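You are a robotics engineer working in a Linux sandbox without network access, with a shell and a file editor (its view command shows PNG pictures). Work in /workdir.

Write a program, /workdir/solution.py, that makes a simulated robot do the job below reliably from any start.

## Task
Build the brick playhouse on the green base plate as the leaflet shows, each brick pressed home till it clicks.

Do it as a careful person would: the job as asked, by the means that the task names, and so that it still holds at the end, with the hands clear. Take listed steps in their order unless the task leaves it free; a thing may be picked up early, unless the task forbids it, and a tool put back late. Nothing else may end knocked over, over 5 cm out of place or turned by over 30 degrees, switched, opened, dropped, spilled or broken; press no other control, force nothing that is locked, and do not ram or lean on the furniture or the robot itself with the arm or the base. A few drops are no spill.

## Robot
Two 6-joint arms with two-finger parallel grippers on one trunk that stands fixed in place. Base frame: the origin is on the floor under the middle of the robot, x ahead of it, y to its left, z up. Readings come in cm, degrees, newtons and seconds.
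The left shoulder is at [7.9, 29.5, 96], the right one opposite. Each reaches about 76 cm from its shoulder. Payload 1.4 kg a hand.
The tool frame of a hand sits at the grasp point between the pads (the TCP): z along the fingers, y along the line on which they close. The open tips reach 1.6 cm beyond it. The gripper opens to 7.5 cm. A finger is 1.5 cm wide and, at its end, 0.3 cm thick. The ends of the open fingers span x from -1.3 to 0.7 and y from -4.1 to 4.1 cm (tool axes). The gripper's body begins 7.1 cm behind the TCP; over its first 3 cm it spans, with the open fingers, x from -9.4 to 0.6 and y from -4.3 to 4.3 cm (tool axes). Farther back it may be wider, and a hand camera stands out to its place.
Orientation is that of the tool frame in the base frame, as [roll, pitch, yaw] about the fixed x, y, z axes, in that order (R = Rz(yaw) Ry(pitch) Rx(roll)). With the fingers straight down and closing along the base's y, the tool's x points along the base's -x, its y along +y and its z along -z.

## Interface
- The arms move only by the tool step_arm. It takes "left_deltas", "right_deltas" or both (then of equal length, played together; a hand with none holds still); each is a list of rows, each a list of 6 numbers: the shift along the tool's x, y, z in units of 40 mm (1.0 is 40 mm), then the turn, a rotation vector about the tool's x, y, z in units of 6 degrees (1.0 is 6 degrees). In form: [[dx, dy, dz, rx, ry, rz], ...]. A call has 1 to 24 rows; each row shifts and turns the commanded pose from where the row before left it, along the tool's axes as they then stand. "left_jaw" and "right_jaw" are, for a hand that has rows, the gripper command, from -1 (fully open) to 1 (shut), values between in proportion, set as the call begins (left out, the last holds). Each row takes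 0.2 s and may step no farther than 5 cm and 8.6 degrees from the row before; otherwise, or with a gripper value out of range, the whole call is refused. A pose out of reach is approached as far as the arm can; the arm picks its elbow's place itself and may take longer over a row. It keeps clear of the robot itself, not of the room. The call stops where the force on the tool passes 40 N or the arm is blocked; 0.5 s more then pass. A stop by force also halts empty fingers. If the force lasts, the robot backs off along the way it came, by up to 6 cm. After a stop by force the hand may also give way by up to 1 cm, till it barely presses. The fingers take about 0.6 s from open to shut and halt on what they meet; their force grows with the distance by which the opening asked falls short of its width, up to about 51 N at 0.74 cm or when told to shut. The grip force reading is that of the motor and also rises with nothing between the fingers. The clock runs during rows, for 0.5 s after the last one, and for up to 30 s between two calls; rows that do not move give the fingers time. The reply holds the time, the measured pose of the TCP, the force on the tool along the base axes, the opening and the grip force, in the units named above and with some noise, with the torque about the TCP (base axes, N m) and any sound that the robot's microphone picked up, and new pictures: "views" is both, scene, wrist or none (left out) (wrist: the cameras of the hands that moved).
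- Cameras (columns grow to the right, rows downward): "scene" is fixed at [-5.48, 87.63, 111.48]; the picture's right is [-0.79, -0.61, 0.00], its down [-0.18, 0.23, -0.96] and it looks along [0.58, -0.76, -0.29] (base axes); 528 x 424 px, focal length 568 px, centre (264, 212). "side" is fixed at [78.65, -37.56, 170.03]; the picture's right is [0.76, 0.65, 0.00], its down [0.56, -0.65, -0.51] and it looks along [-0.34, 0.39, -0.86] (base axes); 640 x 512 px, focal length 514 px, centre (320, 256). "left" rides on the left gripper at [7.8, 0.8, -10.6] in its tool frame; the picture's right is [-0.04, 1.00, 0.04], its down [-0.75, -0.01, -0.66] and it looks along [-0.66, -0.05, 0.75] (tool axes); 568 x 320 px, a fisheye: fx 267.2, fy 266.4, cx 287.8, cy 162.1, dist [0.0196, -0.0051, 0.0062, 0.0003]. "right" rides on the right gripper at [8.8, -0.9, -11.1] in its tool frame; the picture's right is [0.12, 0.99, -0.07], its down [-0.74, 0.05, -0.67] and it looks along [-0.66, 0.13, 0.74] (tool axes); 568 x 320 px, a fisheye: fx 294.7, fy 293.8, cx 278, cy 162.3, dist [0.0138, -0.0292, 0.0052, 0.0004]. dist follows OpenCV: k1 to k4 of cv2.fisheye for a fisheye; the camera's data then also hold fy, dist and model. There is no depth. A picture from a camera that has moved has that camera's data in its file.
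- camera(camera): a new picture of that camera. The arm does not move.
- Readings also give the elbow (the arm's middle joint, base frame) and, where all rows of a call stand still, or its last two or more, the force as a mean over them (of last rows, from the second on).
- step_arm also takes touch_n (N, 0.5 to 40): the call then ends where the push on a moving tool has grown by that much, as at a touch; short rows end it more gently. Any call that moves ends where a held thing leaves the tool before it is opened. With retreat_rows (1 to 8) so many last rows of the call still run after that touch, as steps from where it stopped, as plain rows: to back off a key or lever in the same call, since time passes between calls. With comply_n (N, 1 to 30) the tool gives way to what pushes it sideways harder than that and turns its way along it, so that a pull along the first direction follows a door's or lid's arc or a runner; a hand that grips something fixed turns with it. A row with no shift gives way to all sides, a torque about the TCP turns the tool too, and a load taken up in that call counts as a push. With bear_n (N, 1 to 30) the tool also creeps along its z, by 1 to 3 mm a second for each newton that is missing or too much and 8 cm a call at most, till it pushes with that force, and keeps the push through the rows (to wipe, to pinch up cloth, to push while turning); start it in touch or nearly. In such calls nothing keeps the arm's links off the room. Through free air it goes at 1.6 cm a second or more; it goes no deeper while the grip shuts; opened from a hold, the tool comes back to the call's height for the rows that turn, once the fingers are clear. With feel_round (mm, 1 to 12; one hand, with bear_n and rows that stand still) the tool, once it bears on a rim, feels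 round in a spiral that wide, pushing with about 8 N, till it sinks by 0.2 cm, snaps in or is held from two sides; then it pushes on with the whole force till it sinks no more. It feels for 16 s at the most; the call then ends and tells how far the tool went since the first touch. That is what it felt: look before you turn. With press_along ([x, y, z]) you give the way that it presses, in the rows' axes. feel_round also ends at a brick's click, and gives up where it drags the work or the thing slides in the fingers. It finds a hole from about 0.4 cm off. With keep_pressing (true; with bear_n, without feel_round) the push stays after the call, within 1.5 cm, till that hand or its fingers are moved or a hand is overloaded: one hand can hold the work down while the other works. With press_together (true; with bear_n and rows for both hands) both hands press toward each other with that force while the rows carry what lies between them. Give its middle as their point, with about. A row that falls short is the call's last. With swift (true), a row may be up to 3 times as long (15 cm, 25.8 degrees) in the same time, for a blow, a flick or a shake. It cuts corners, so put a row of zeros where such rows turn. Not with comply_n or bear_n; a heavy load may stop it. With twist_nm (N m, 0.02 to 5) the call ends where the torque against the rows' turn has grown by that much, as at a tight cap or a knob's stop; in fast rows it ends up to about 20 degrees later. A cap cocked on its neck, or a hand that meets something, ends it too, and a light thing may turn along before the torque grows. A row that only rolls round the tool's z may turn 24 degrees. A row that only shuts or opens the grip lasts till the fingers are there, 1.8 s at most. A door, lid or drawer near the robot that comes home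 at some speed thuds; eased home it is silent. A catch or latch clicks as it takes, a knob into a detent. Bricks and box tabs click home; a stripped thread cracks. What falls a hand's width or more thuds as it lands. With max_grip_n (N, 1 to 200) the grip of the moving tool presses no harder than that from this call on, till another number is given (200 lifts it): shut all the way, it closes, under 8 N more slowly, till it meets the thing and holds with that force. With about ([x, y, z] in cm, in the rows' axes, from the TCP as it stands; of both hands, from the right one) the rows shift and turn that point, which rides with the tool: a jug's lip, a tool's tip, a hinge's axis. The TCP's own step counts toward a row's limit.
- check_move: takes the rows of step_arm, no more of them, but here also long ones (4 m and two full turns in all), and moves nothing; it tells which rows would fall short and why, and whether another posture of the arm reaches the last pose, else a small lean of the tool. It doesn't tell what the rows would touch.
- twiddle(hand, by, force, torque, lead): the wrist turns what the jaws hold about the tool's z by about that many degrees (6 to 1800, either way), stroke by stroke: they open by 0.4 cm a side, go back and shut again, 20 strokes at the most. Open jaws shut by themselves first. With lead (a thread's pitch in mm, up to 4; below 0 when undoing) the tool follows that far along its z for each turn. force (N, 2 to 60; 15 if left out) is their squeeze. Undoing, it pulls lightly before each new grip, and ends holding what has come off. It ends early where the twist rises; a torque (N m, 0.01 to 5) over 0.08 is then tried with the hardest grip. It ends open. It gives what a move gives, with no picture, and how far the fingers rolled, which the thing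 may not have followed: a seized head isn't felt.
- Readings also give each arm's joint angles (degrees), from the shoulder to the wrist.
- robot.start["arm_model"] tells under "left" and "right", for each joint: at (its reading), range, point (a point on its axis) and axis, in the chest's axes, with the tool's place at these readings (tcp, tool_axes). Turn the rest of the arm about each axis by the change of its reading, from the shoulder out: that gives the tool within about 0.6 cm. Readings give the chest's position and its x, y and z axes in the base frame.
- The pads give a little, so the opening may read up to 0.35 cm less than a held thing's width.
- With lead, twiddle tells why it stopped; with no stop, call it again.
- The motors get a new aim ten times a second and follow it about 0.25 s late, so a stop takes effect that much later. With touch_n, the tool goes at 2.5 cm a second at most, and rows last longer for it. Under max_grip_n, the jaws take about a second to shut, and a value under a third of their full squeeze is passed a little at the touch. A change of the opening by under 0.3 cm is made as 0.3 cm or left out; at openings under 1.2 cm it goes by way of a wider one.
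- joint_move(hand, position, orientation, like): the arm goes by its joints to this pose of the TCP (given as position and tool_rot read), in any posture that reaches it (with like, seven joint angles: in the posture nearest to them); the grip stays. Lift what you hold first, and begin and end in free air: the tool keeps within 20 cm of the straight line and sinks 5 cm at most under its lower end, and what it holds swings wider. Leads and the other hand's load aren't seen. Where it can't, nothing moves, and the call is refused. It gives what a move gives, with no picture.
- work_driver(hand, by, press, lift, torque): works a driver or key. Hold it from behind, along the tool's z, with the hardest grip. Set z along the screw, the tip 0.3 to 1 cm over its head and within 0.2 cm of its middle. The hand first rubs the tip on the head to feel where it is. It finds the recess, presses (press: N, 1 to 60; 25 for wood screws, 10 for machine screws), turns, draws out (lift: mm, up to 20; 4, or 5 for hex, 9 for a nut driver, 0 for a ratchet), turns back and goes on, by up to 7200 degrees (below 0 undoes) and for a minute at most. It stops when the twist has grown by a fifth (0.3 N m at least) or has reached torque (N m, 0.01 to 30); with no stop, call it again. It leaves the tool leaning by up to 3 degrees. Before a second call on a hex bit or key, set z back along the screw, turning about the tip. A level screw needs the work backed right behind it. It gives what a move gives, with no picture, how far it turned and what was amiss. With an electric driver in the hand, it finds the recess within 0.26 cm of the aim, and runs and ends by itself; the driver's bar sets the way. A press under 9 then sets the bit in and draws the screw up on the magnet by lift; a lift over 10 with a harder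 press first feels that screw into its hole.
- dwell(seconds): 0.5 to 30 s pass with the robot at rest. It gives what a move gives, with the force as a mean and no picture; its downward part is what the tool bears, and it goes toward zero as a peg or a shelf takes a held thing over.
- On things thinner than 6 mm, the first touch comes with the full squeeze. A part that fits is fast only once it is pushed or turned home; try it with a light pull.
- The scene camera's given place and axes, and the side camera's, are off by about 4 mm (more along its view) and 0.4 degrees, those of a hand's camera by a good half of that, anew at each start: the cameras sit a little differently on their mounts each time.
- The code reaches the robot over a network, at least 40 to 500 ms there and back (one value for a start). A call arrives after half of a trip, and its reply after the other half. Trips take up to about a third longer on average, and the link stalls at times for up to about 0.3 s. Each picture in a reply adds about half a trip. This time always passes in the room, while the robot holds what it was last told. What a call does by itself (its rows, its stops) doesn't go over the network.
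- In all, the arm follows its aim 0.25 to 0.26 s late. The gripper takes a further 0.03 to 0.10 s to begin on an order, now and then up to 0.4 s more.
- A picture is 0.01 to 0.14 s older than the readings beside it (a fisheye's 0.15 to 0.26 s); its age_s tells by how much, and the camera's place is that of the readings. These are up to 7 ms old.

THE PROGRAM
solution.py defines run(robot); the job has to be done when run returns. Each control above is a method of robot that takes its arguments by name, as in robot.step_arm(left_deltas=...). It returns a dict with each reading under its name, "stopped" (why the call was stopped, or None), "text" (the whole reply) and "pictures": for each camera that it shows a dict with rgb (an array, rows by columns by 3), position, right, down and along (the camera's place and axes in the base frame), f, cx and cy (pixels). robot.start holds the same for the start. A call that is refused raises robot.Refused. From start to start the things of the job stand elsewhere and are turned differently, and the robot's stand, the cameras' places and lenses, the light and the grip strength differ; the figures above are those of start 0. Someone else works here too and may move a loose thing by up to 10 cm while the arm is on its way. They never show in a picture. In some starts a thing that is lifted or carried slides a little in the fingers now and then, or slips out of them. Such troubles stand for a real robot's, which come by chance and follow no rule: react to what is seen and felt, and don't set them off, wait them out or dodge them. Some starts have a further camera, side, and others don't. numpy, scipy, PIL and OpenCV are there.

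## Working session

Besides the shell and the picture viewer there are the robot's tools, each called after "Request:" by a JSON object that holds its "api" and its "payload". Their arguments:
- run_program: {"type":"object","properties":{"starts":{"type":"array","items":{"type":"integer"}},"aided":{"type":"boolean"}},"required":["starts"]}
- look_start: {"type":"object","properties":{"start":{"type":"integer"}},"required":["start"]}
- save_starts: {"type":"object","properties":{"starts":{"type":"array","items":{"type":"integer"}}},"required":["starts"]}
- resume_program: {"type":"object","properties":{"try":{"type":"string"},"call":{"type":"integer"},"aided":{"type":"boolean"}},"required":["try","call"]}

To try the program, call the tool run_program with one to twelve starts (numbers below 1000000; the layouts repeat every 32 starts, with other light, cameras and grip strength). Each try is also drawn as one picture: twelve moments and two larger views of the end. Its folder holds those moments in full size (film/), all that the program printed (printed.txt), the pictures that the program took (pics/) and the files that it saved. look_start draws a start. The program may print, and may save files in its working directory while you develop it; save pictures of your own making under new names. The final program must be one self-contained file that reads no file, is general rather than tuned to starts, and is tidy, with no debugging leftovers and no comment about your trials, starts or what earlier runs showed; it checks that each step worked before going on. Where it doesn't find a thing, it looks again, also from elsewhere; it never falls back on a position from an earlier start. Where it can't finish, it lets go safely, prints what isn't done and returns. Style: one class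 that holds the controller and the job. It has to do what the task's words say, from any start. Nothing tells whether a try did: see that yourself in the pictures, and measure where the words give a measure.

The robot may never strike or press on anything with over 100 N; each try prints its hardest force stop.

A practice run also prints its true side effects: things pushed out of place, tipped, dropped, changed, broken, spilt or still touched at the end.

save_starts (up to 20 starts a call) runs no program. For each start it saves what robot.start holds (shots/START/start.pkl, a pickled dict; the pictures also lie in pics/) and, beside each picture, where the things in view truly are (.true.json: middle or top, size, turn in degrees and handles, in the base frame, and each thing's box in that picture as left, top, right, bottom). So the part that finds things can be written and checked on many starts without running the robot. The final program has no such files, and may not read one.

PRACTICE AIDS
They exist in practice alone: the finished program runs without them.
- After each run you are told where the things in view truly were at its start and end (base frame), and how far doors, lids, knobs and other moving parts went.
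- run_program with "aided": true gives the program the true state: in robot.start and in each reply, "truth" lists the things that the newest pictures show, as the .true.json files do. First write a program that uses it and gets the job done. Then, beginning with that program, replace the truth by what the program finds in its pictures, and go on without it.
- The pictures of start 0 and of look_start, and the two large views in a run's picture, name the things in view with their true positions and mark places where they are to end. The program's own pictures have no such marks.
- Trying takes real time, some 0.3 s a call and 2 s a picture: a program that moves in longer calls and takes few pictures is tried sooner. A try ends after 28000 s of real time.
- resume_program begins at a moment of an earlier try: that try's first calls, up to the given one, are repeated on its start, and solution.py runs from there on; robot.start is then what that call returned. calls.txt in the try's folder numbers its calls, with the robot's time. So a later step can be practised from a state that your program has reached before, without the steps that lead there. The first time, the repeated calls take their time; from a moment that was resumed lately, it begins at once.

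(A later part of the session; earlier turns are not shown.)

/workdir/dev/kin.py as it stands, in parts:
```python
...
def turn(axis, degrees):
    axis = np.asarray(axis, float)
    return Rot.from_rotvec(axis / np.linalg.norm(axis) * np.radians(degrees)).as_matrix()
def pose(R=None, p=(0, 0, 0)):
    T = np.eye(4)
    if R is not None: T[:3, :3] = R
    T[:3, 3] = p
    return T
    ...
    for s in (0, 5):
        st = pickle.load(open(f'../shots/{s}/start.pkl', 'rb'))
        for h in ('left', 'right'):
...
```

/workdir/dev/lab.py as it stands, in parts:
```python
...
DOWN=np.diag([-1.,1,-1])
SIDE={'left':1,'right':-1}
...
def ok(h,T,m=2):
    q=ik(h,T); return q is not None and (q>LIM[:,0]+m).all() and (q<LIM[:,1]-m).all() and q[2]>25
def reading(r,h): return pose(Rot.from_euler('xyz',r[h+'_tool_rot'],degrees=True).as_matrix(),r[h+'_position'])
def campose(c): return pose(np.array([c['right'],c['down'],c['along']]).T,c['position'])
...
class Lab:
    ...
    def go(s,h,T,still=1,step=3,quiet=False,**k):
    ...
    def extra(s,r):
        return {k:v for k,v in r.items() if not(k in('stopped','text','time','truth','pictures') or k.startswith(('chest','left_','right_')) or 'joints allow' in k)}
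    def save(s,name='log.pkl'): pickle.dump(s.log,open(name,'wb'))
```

View /workdir/v/a.png

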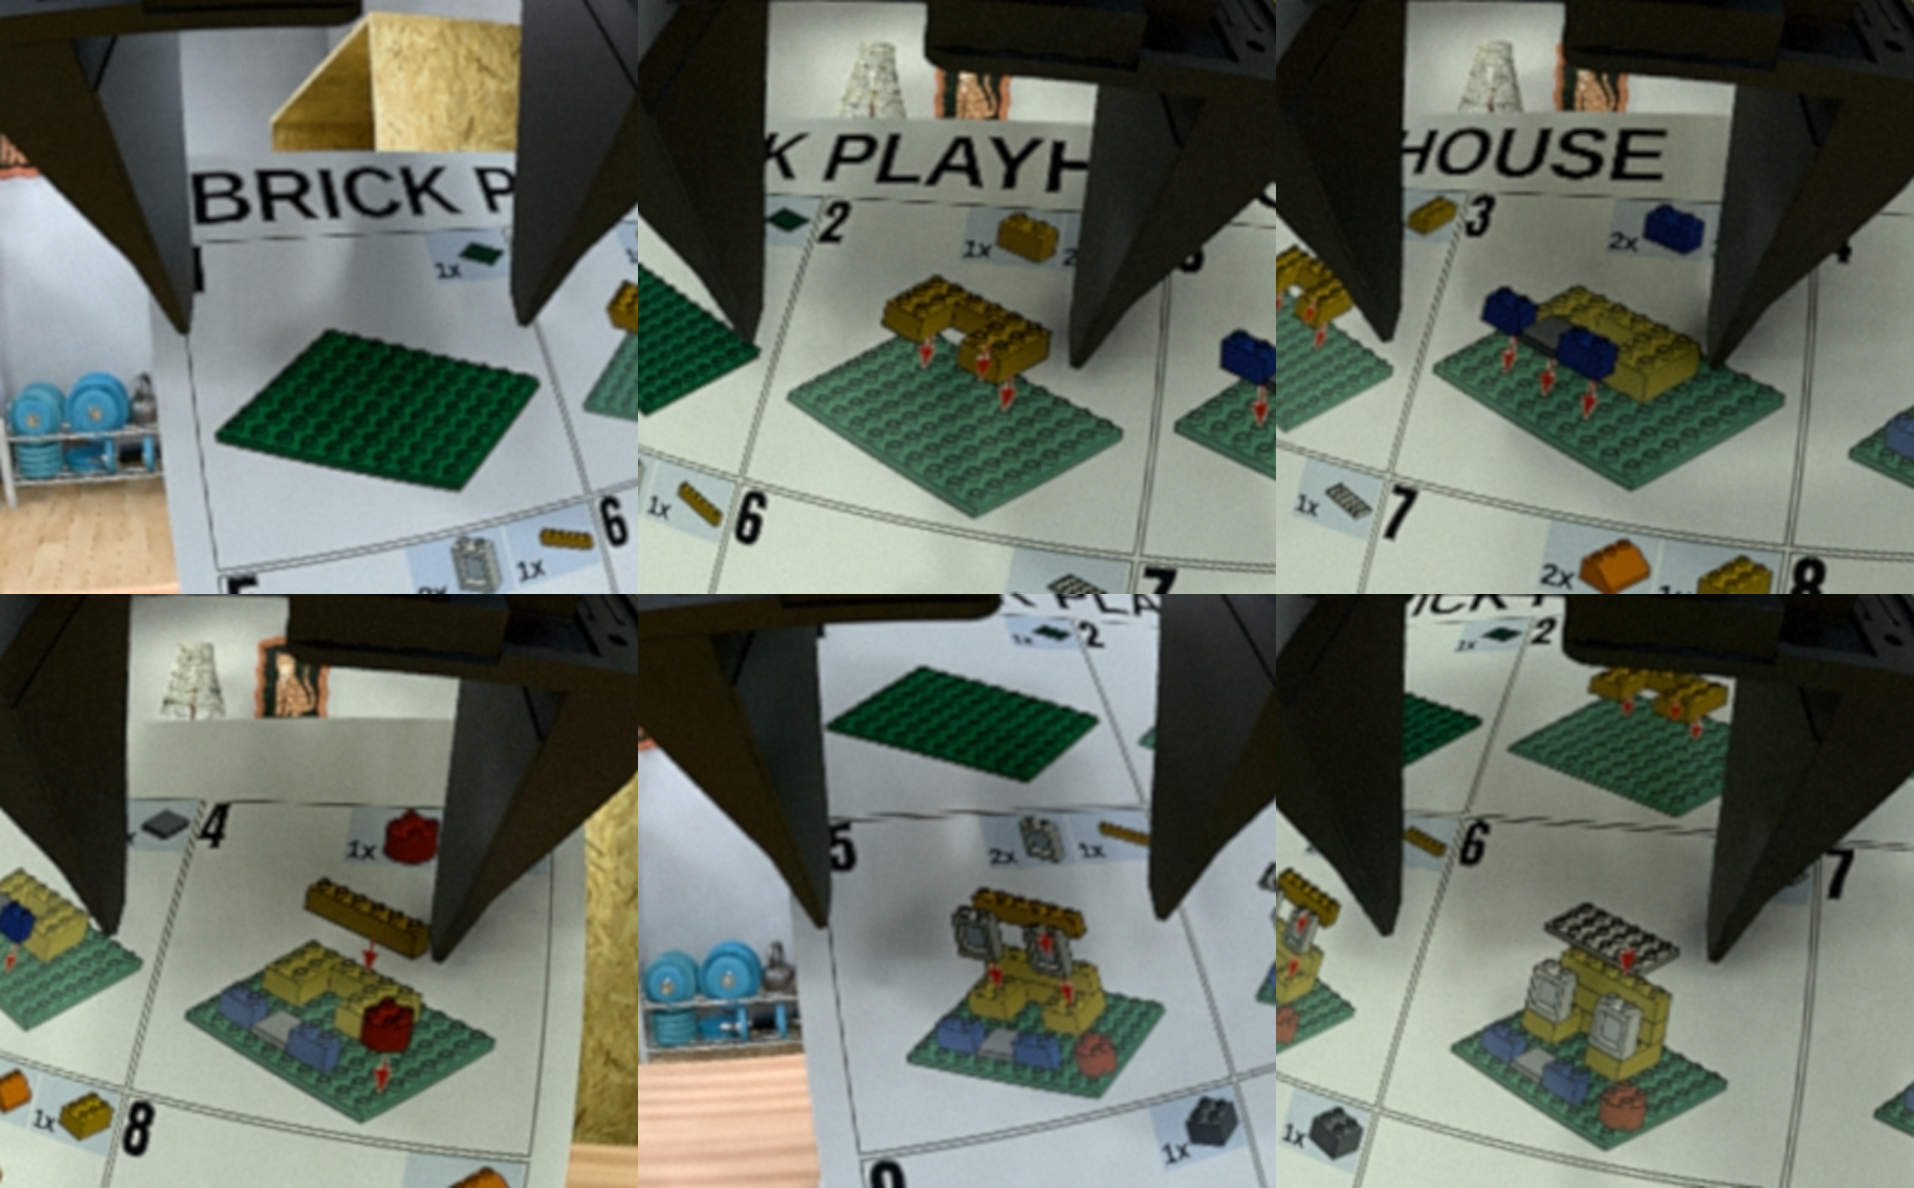

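```bash
cd /workdir/dev && rm -f ../v/*.png && python3 - <<'E'
from lab import *
sift=cv2.SIFT_create()
im=cv2.imread('../shots/0/pics/000_scene.png')
W,H=630,450
H0=cv2.getPerspectiveTransform(np.float32([[38,106],[210,90],[259,213],[101,269]]),np.float32([[0,0],[W,0],[W,H],[0,H]]))
tpl=cv2.warpPerspective(im,H0,(W,H),flags=cv2.INTER_CUBIC)
k0,d0=sift.detectAndCompute(tpl,None)
outs=[]
for s in list(range(36))+[64,65,66,67]:
    st=pickle.load(open(f'../shots/{s}/start.pkl','rb')); best=(0,None)
    for cn in('scene','side'):
      c=st['pictures'][cn]
      for x0 in (58,70):
        v,u=np.mgrid[0:900,0:1600]; t=45-v/15; P=np.stack([x0+t*.5,53-u/15,74+t*.866],-1)-c['position']
        z=P@c['along']; mx=(P@c['right']/z*c['f']+c['cx']).astype('f4'); my=(P@c['down']/z*c['f']+c['cy']).astype('f4')
        w=cv2.remap(c['rgb'][...,::-1].copy(),mx,my,cv2.INTER_CUBIC)
        k,d=sift.detectAndCompute(w,None)
        if d is None or len(d)<5: continue
        m=[a for a,b in cv2.BFMatcher().knnMatch(d0,d,k=2) if a.distance<.8*b.distance]
        if len(m)<10: continue
        Hh,inl=cv2.findHomography(np.float32([k[a.trainIdx].pt for a in m]),np.float32([k0[a.queryIdx].pt for a in m]),cv2.RANSAC,4)
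        if Hh is not None and inl.sum()>best[0] and 0.2<np.linalg.det(Hh[:2,:2])<8: best=(inl.sum(),cv2.warpPerspective(w,Hh,(W,H)))
    if best[0]>25:
        o=cv2.resize(best[1],(380,270),interpolation=cv2.INTER_AREA); cv2.putText(o,str(s),(320,22),0,.7,(0,0,255),2); outs.append(o)
print(len(outs))
while len(outs)%5: outs.append(outs[0]*0)
cv2.imwrite('../v/a.png',np.vstack([np.hstack(outs[i:i+5]) for i in range(0,len(outs),5)]))
E
```

```text
40
```

View /workdir/v/a.png

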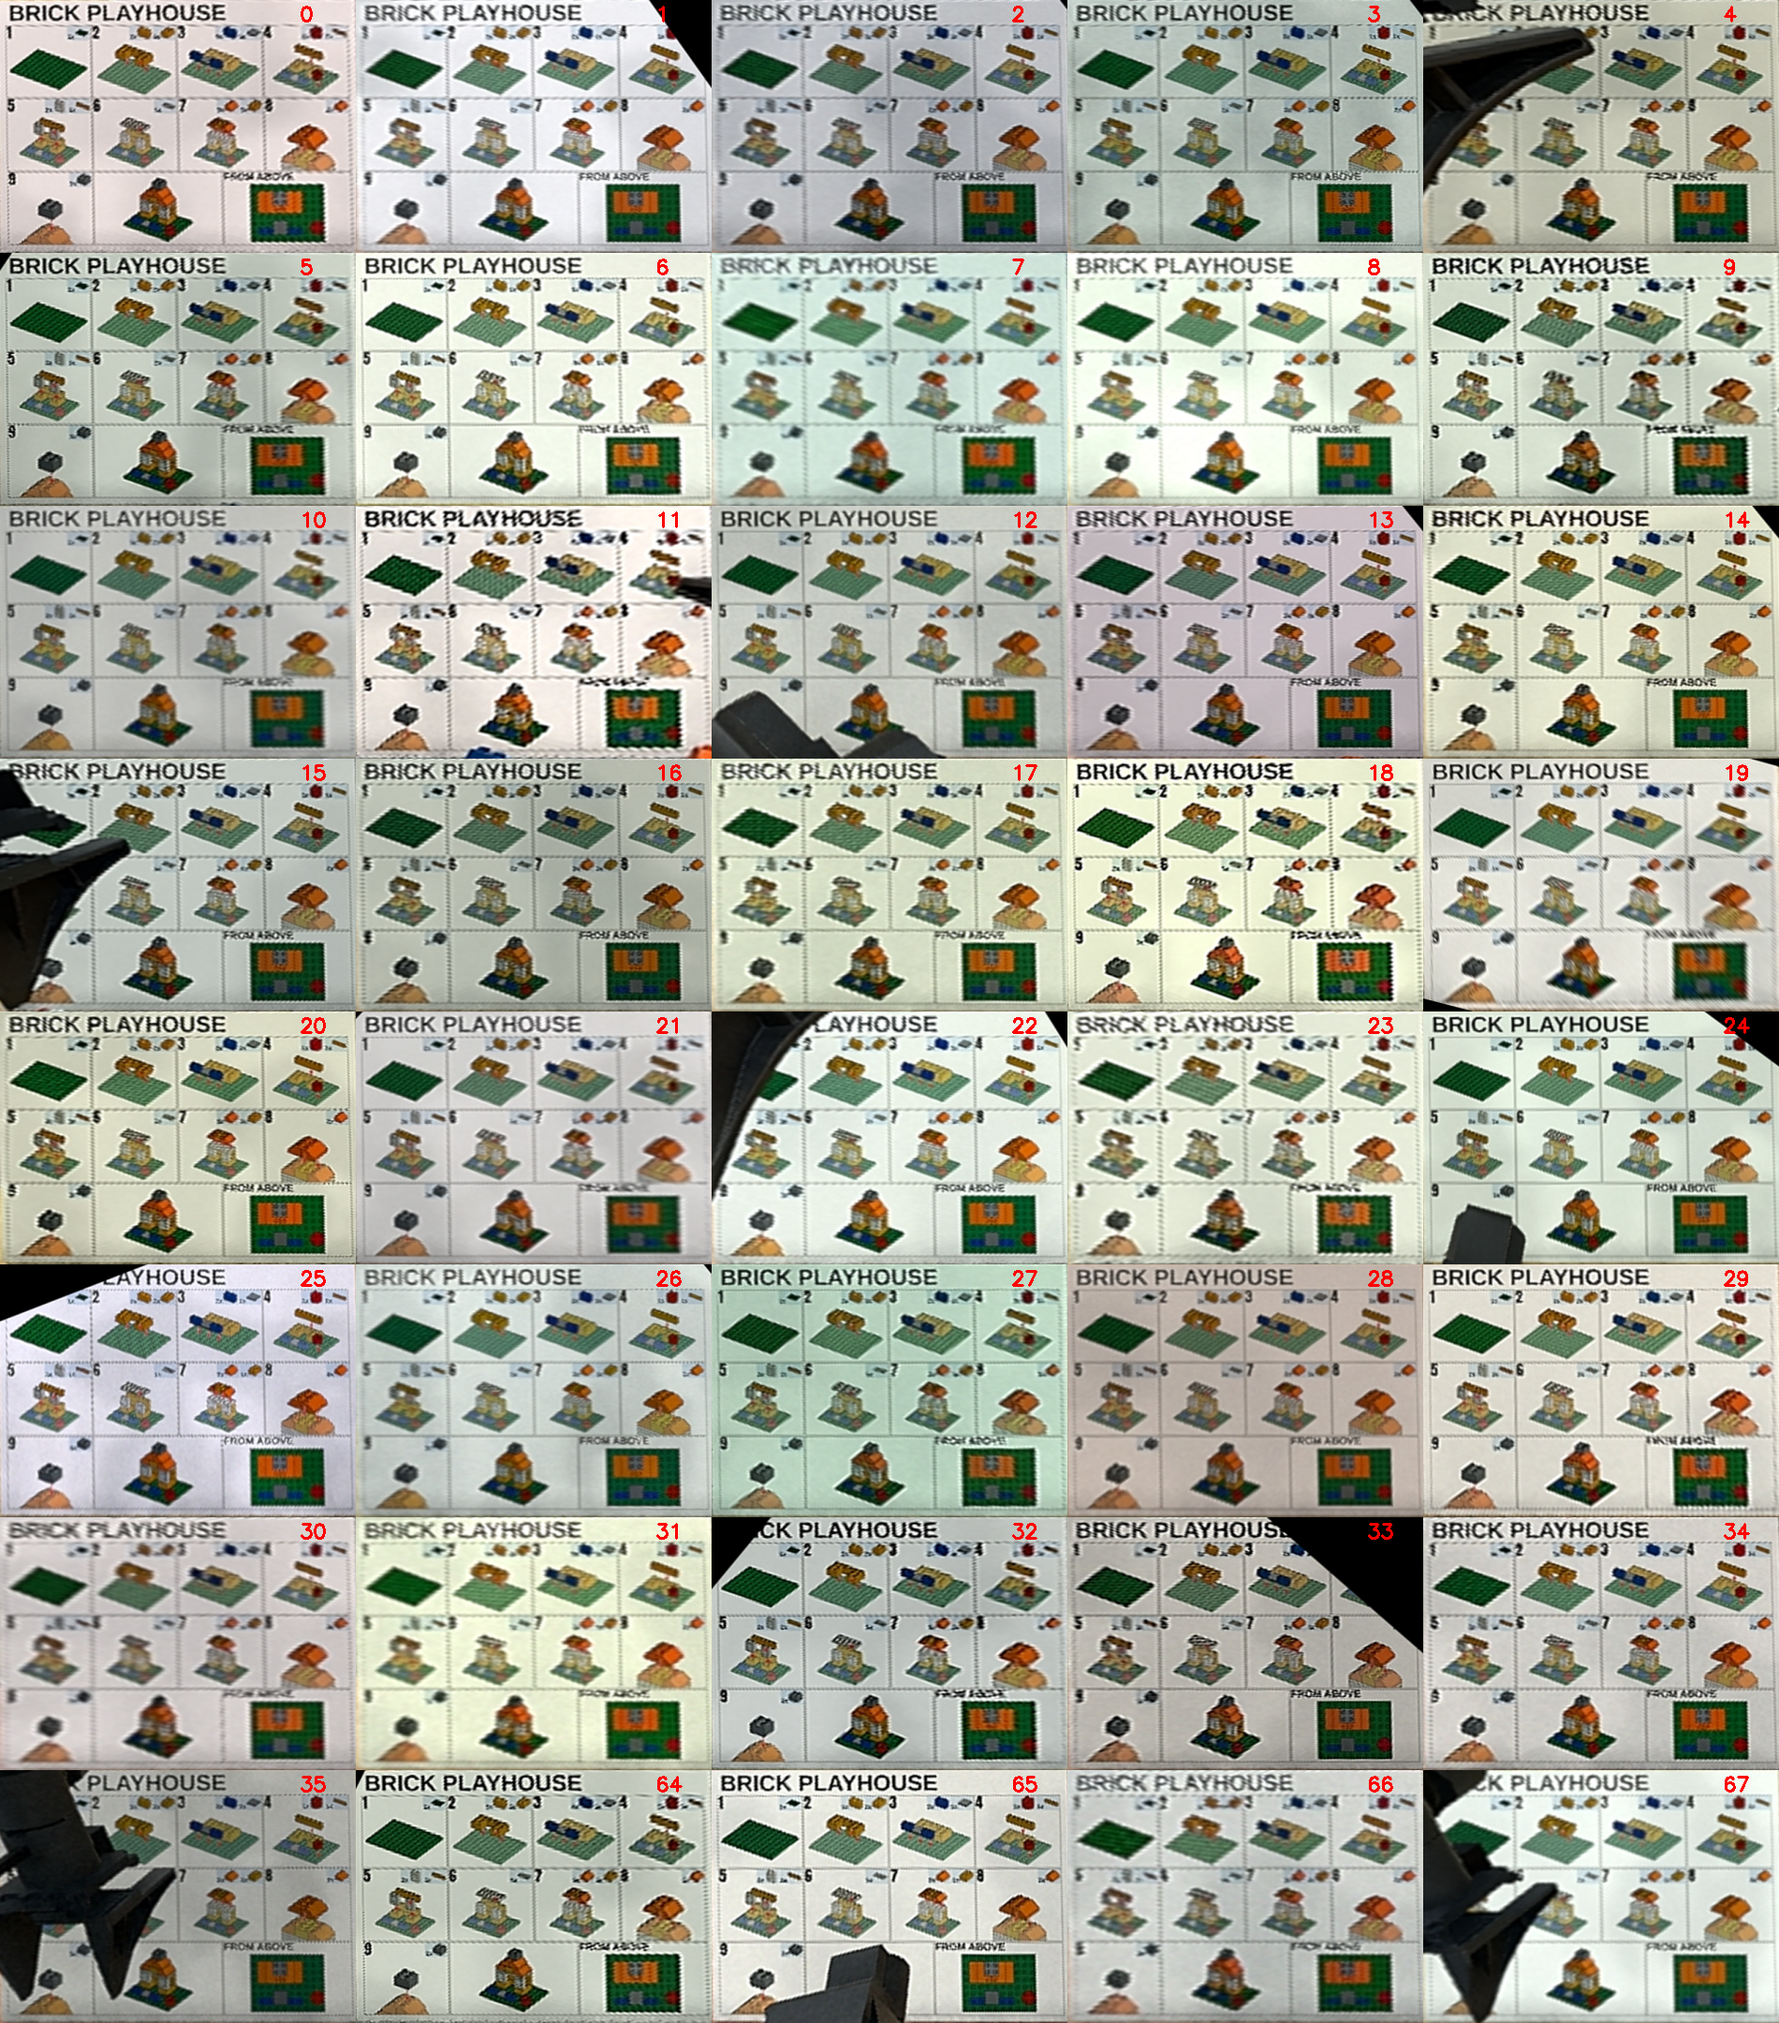

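```bash
cd /workdir
cat > solution.py <<'E'
import sys; sys.path.insert(0,'/workdir/dev')
from lab import *
def run(robot):
    L=Lab(robot); rng=np.random.default_rng(0)
    tr=robot.start['truth']; c=np.array(tr[0]['centre'])
    L.go('left',pose(DOWN,[22,40,97]),quiet=True)
    for h in ('right','left'):
        az=np.degrees(np.arctan2(c[1]-30*SIDE[h],c[0]-6))
        for j in (-1,-.5,0,.5,1): L.go(h,L.cmd[h],jaw=j,still=4,views='wrist',quiet=True); print(j,L.r[h+'_finger_gap'],L.r[h+'_gripper_force'])
        for yaw in (0,0,0,30,60,90,90,45,-30,-60,-90,-90,-45,0):
            while 1:
                T=pose(turn(Z,az+yaw)@turn(Y,-rng.uniform(-10,25))@turn(X,rng.uniform(-8,8))@DOWN,c+rng.uniform([-4,-4,5],[4,4,10]))
                if ok(h,T,4): break
            L.go(h,T,views='wrist',still=2,jaw=-1,quiet=True)
        for t in sorted(tr[1:],key=lambda t:abs(t['centre'][1])):
            p=np.array(t['centre'])
            if p[1]*SIDE[h]<0: continue
            az=np.degrees(np.arctan2(p[1]-30*SIDE[h],p[0]-6))
            T=pose(turn(Z,az)@turn(Y,-10)@DOWN,[p[0],p[1],c[2]+7])
            if ok(h,T): L.go(h,T,views='wrist',still=2,quiet=True); L.log[-1]['what']=t
        L.go(h,pose(DOWN,[22,40*SIDE[h],97]),quiet=True)
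    L.save()
E
```

```text
(no output)
```

Request:
{"api": "run_program", "payload": {"starts": [5,12,14], "aided": true}}

```text
start 5: the program ran to its end; ended at 129 s after 56 calls; force stops 0; side effects: none; picture: runs/006_start5/film.png
truly, at the start (base frame, cm): green base plate middle [42.1, 5.0, 74.7], turned -90.0 degrees; yellow two-by-three brick middle [45.8, 40.3, 75.4], turned -121.0 degrees; yellow two-by-three brick middle [30.4, -4.9, 75.4], turned 169.0 degrees; yellow one-by-two brick middle [40.2, 42.9, 75.4], turned -54.0 degrees; grey two-by-two building tile middle [50.1, -22.4, 74.5], turned -177.0 degrees; blue one-by-two brick middle [30.0, 38.8, 75.4], turned 171.0 degrees; blue one-by-two brick middle [32.2, 8.4, 75.4], turned 154.0 degrees; yellow one-by-six brick middle [30.1, -36.1, 75.4], turned 7.0 degrees; red round brick middle [26.6, -25.5, 75.4], turned 116.0 degrees; yellow one-by-six brick middle [31.0, -13.8, 75.4], turned 82.0 degrees; white one-by-two window frame middle [30.9, 31.3, 76.3], turned 91.0 degrees; white one-by-two window frame middle [45.4, -10.0, 76.3], turned 35.0 degrees; white three-by-six building plate middle [35.0, 22.5, 74.7], turned 82.0 degrees; yellow two-by-three brick middle [38.6, -47.4, 74.5], turned 88.0 degrees; orange two-by-three sloped brick middle [26.8, -11.5, 75.4], turned 171.0 degrees; orange two-by-three sloped brick middle [44.5, -36.1, 75.4], turned -54.0 degrees
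truly, at the end (base frame, cm): green base plate middle [42.1, 5.0, 74.7], turned -90.0 degrees; yellow two-by-three brick middle [45.8, 40.3, 75.4], turned -121.0 degrees; yellow two-by-three brick middle [30.4, -4.9, 75.4], turned 169.0 degrees; yellow one-by-two brick middle [40.2, 42.9, 75.4], turned -54.0 degrees; grey two-by-two building tile middle [50.1, -22.4, 74.5], turned -177.0 degrees; blue one-by-two brick middle [30.0, 38.8, 75.4], turned 171.0 degrees; blue one-by-two brick middle [32.2, 8.4, 75.4], turned 154.0 degrees; yellow one-by-six brick middle [30.1, -36.1, 75.4], turned 7.0 degrees; red round brick middle [26.6, -25.5, 75.4], turned 116.0 degrees; yellow one-by-six brick middle [31.0, -13.8, 75.4], turned 82.0 degrees; white one-by-two window frame middle [30.9, 31.3, 76.3], turned 91.0 degrees; white one-by-two window frame middle [45.4, -10.0, 76.3], turned 35.0 degrees; white three-by-six building plate middle [35.0, 22.5, 74.7], turned 82.0 degrees; yellow two-by-three brick middle [38.6, -47.4, 74.5], turned 88.0 degrees; orange two-by-three sloped brick middle [26.8, -11.5, 75.4], turned 171.0 degrees; orange two-by-three sloped brick middle [44.5, -36.1, 75.4], turned -54.0 degrees
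-1 7.51 0.1
-0.5 5.6 0.0
0 3.8 0.1
0.5 1.91 0.1
1 0.0 44.1
-1 7.51 0.1
-0.5 5.6 0.0
0 3.8 0.0
0.5 1.91 0.1
1 0.0 44.2

start 12: the program ran to its end; ended at 124 s after 56 calls; force stops 0; side effects: none; picture: runs/006_start12/film.png
truly, at the start (base frame, cm): green base plate middle [37.8, 2.5, 75.1], turned 172.0 degrees; yellow two-by-three brick middle [48.7, 17.7, 75.7], turned -120.0 degrees; yellow two-by-three brick middle [29.8, 33.8, 75.7], turned -128.0 degrees; yellow one-by-two brick middle [46.3, 46.3, 75.7], turned -44.0 degrees; grey two-by-two building tile middle [44.0, -20.0, 74.9], turned -107.0 degrees; blue one-by-two brick middle [31.6, 44.2, 75.7], turned 173.0 degrees; blue one-by-two brick middle [46.5, 24.3, 75.7], turned -92.0 degrees; yellow one-by-six brick middle [36.3, -37.1, 75.7], turned -115.0 degrees; red round brick middle [54.0, -27.2, 75.7], turned -114.0 degrees; yellow one-by-six brick middle [36.9, -14.5, 75.7], turned 69.0 degrees; white one-by-two window frame middle [47.1, 35.9, 76.7], turned 84.0 degrees; white one-by-two window frame middle [31.3, 18.2, 76.7], turned -131.0 degrees; white three-by-six building plate middle [39.5, 18.6, 75.1], turned 92.0 degrees; yellow two-by-three brick middle [45.1, 42.3, 75.7], turned -173.0 degrees; orange two-by-three sloped brick middle [40.4, 33.6, 75.7], turned 79.0 degrees; orange two-by-three sloped brick middle [30.2, -28.6, 75.3], turned -80.0 degrees
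truly, at the end (base frame, cm): green base plate middle [37.8, 2.5, 75.1], turned 172.0 degrees; yellow two-by-three brick middle [48.7, 17.7, 75.7], turned -120.0 degrees; yellow two-by-three brick middle [29.8, 33.8, 75.7], turned -128.0 degrees; yellow one-by-two brick middle [46.3, 46.3, 75.7], turned -44.0 degrees; grey two-by-two building tile middle [44.0, -20.0, 74.9], turned -107.0 degrees; blue one-by-two brick middle [31.6, 44.2, 75.7], turned 173.0 degrees; blue one-by-two brick middle [46.5, 24.3, 75.7], turned -92.0 degrees; yellow one-by-six brick middle [36.3, -37.1, 75.7], turned -115.0 degrees; red round brick middle [54.0, -27.2, 75.7], turned -114.0 degrees; yellow one-by-six brick middle [36.9, -14.5, 75.7], turned 69.0 degrees; white one-by-two window frame middle [47.1, 35.9, 76.7], turned 84.0 degrees; white one-by-two window frame middle [31.3, 18.2, 76.7], turned -131.0 degrees; white three-by-six building plate middle [39.5, 18.6, 75.1], turned 92.0 degrees; yellow two-by-three brick middle [45.1, 42.3, 75.7], turned -173.0 degrees; orange two-by-three sloped brick middle [40.4, 33.6, 75.7], turned 79.0 degrees; orange two-by-three sloped brick middle [30.2, -28.6, 75.3], turned -80.0 degrees
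-1 7.49 0.1
-0.5 5.6 0.1
0 3.81 0.0
0.5 1.89 0.0
1 0.0 41.7
-1 7.49 0.0
-0.5 5.6 0.2
0 3.81 0.1
0.5 1.89 0.0
1 0.0 41.9

start 14: the program ran to its end; ended at 124 s after 56 calls; force stops 0; side effects: none; picture: runs/006_start14/film.png
truly, at the start (base frame, cm): green base plate middle [41.0, 1.6, 75.1], turned 168.0 degrees; yellow two-by-three brick middle [42.9, 42.6, 75.7], turned 112.0 degrees; yellow two-by-three brick middle [40.7, -16.0, 75.7], turned -138.0 degrees; yellow one-by-two brick middle [33.4, 48.1, 74.8], turned -144.0 degrees; grey two-by-two building tile middle [44.1, -42.2, 74.5], turned -125.0 degrees; blue one-by-two brick middle [37.8, 49.6, 74.8], turned -89.0 degrees; blue one-by-two brick middle [54.5, 14.8, 75.7], turned -126.0 degrees; yellow one-by-six brick middle [51.9, -23.9, 75.7], turned -94.0 degrees; red round brick middle [32.2, -29.9, 75.7], turned 95.0 degrees; yellow one-by-six brick middle [35.1, -16.7, 75.7], turned -123.0 degrees; white one-by-two window frame middle [25.9, 35.9, 76.7], turned 67.0 degrees; white one-by-two window frame middle [28.7, 17.3, 76.7], turned 76.0 degrees; white three-by-six building plate middle [37.6, 20.1, 75.1], turned 133.0 degrees; yellow two-by-three brick middle [46.4, -28.8, 75.7], turned -65.0 degrees; orange two-by-three sloped brick middle [35.0, 32.3, 75.7], turned 136.0 degrees; orange two-by-three sloped brick middle [46.8, 21.6, 75.7], turned 172.0 degrees
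truly, at the end (base frame, cm): green base plate middle [41.0, 1.6, 75.1], turned 168.0 degrees; yellow two-by-three brick middle [42.9, 42.6, 75.7], turned 112.0 degrees; yellow two-by-three brick middle [40.7, -16.0, 75.7], turned -138.0 degrees; yellow one-by-two brick middle [33.4, 48.1, 74.8], turned -144.0 degrees; grey two-by-two building tile middle [44.1, -42.2, 74.5], turned -125.0 degrees; blue one-by-two brick middle [37.8, 49.6, 74.8], turned -89.0 degrees; blue one-by-two brick middle [54.5, 14.8, 75.7], turned -126.0 degrees; yellow one-by-six brick middle [51.9, -23.9, 75.7], turned -94.0 degrees; red round brick middle [32.2, -29.9, 75.7], turned 95.0 degrees; yellow one-by-six brick middle [35.1, -16.7, 75.7], turned -123.0 degrees; white one-by-two window frame middle [25.9, 35.9, 76.7], turned 67.0 degrees; white one-by-two window frame middle [28.7, 17.3, 76.7], turned 76.0 degrees; white three-by-six building plate middle [37.6, 20.1, 75.1], turned 133.0 degrees; yellow two-by-three brick middle [46.4, -28.8, 75.7], turned -65.0 degrees; orange two-by-three sloped brick middle [35.0, 32.3, 75.7], turned 136.0 degrees; orange two-by-three sloped brick middle [46.8, 21.6, 75.7], turned 172.0 degrees
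-1 7.5 0.0
-0.5 5.6 0.2
0 3.8 0.0
0.5 1.9 0.0
1 0.0 45.0
-1 7.5 0.0
-0.5 5.6 0.2
0 3.8 0.0
0.5 1.9 0.1
1 0.0 45.3
```

```bash
cd /workdir && python3 -c "
import cv2,pickle,numpy as np,glob
L=pickle.load(open(sorted(glob.glob('runs/*start5/log.pkl'))[-1],'rb'))
ims=[l['r']['pictures'][l['h']]['rgb'][:,:,::-1] for l in L if 'what' in l]
ims=[cv2.resize(i[10:190,190:390],None,fx=2,fy=2,interpolation=cv2.INTER_CUBIC) for i in ims]
ims+=[ims[0]*0]*5
cv2.imwrite('v/a.png',np.vstack([np.hstack(ims[r*5:r*5+5]) for r in range(3)]))
ims=[L[i]['r']['pictures']['right']['rgb'][:,:,::-1] for i in (1,3,5,6,7,11)]
cv2.imwrite('v/b.png',np.vstack([np.hstack(ims[r*3:r*3+3]) for r in range(2)]))
"
```

```text
(no output)
```

View /workdir/v/a.png

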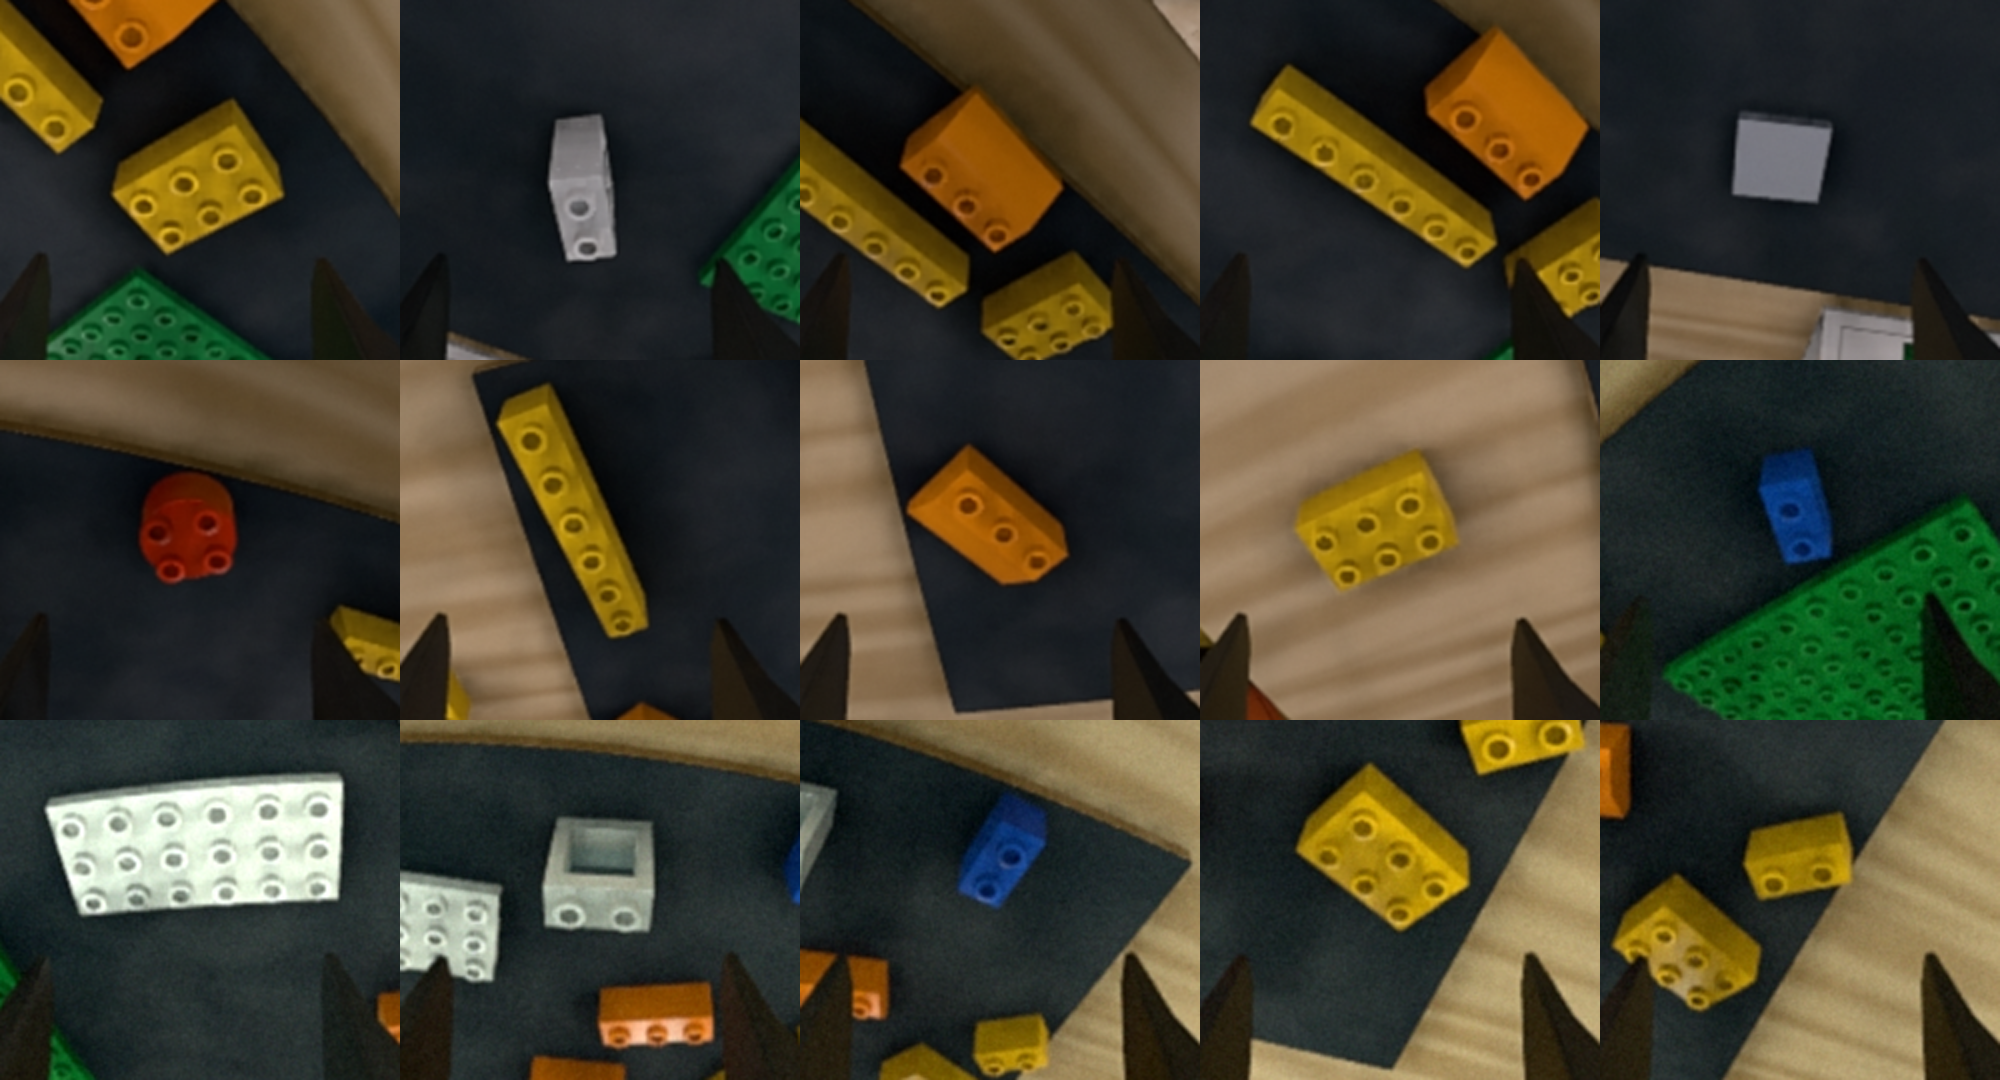

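View /workdir/v/b.png

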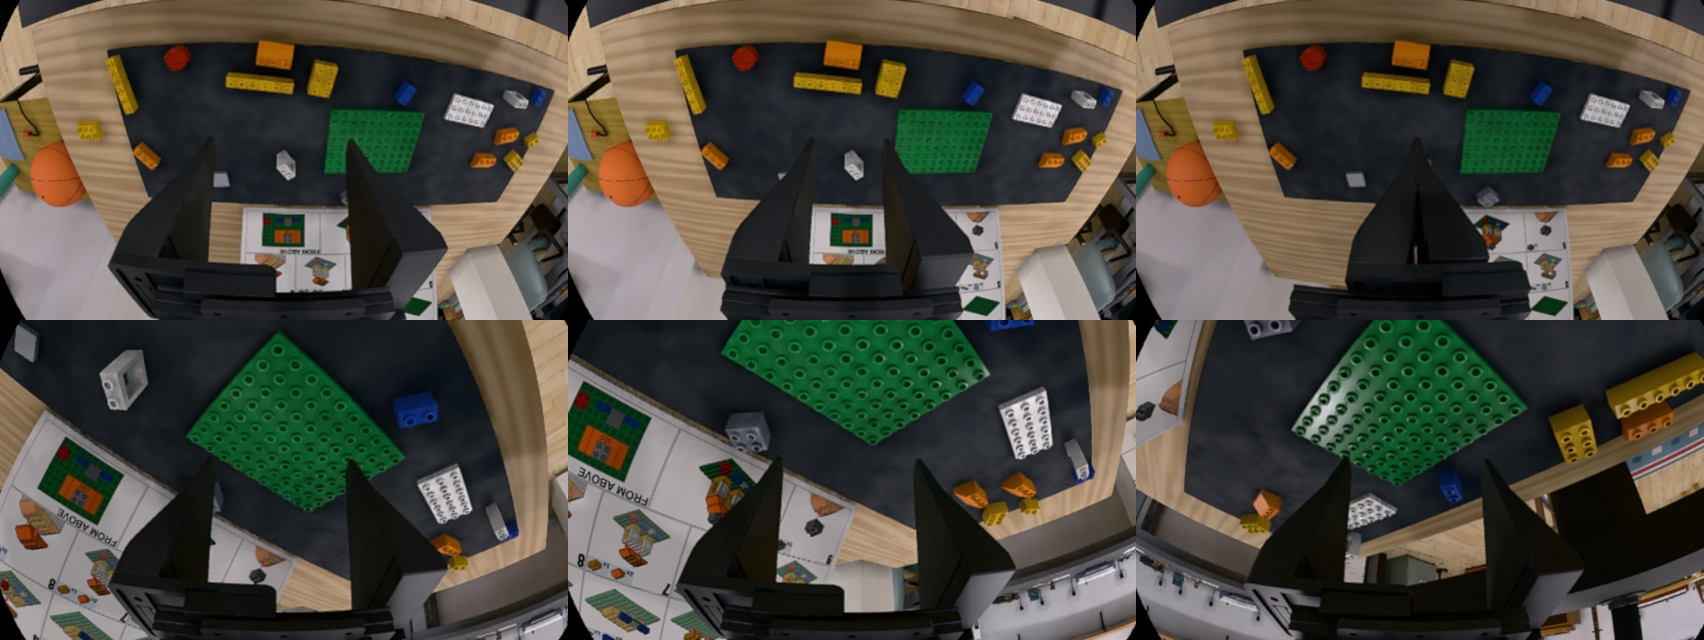

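```bash
cd /workdir && ls . dev runs && python3 -c "
import cv2,pickle,numpy as np,glob
out=[]
for s in (5,12,14):
  L=pickle.load(open(f'runs/006_start{s}/log.pkl','rb'))
  row=[]
  for h in ('right','left'):
    ims=[l['r']['pictures'][h]['rgb'][:,:,::-1] for l in L if l['h']==h and l['r']['pictures']]
    row.append(cv2.resize(ims[5][0:140,170:410],None,fx=4,fy=4,interpolation=cv2.INTER_CUBIC))
  out.append(np.hstack(row))
cv2.imwrite('v/a.png',np.vstack(out[:2]))
"
```

```text
.:
dev
pics
runs
shots
solution.py
start0
v

dev:
__pycache__
kin.py
lab.py

runs:
003_start0
004_start3
005_start35
006_start12
006_start14
006_start5
```

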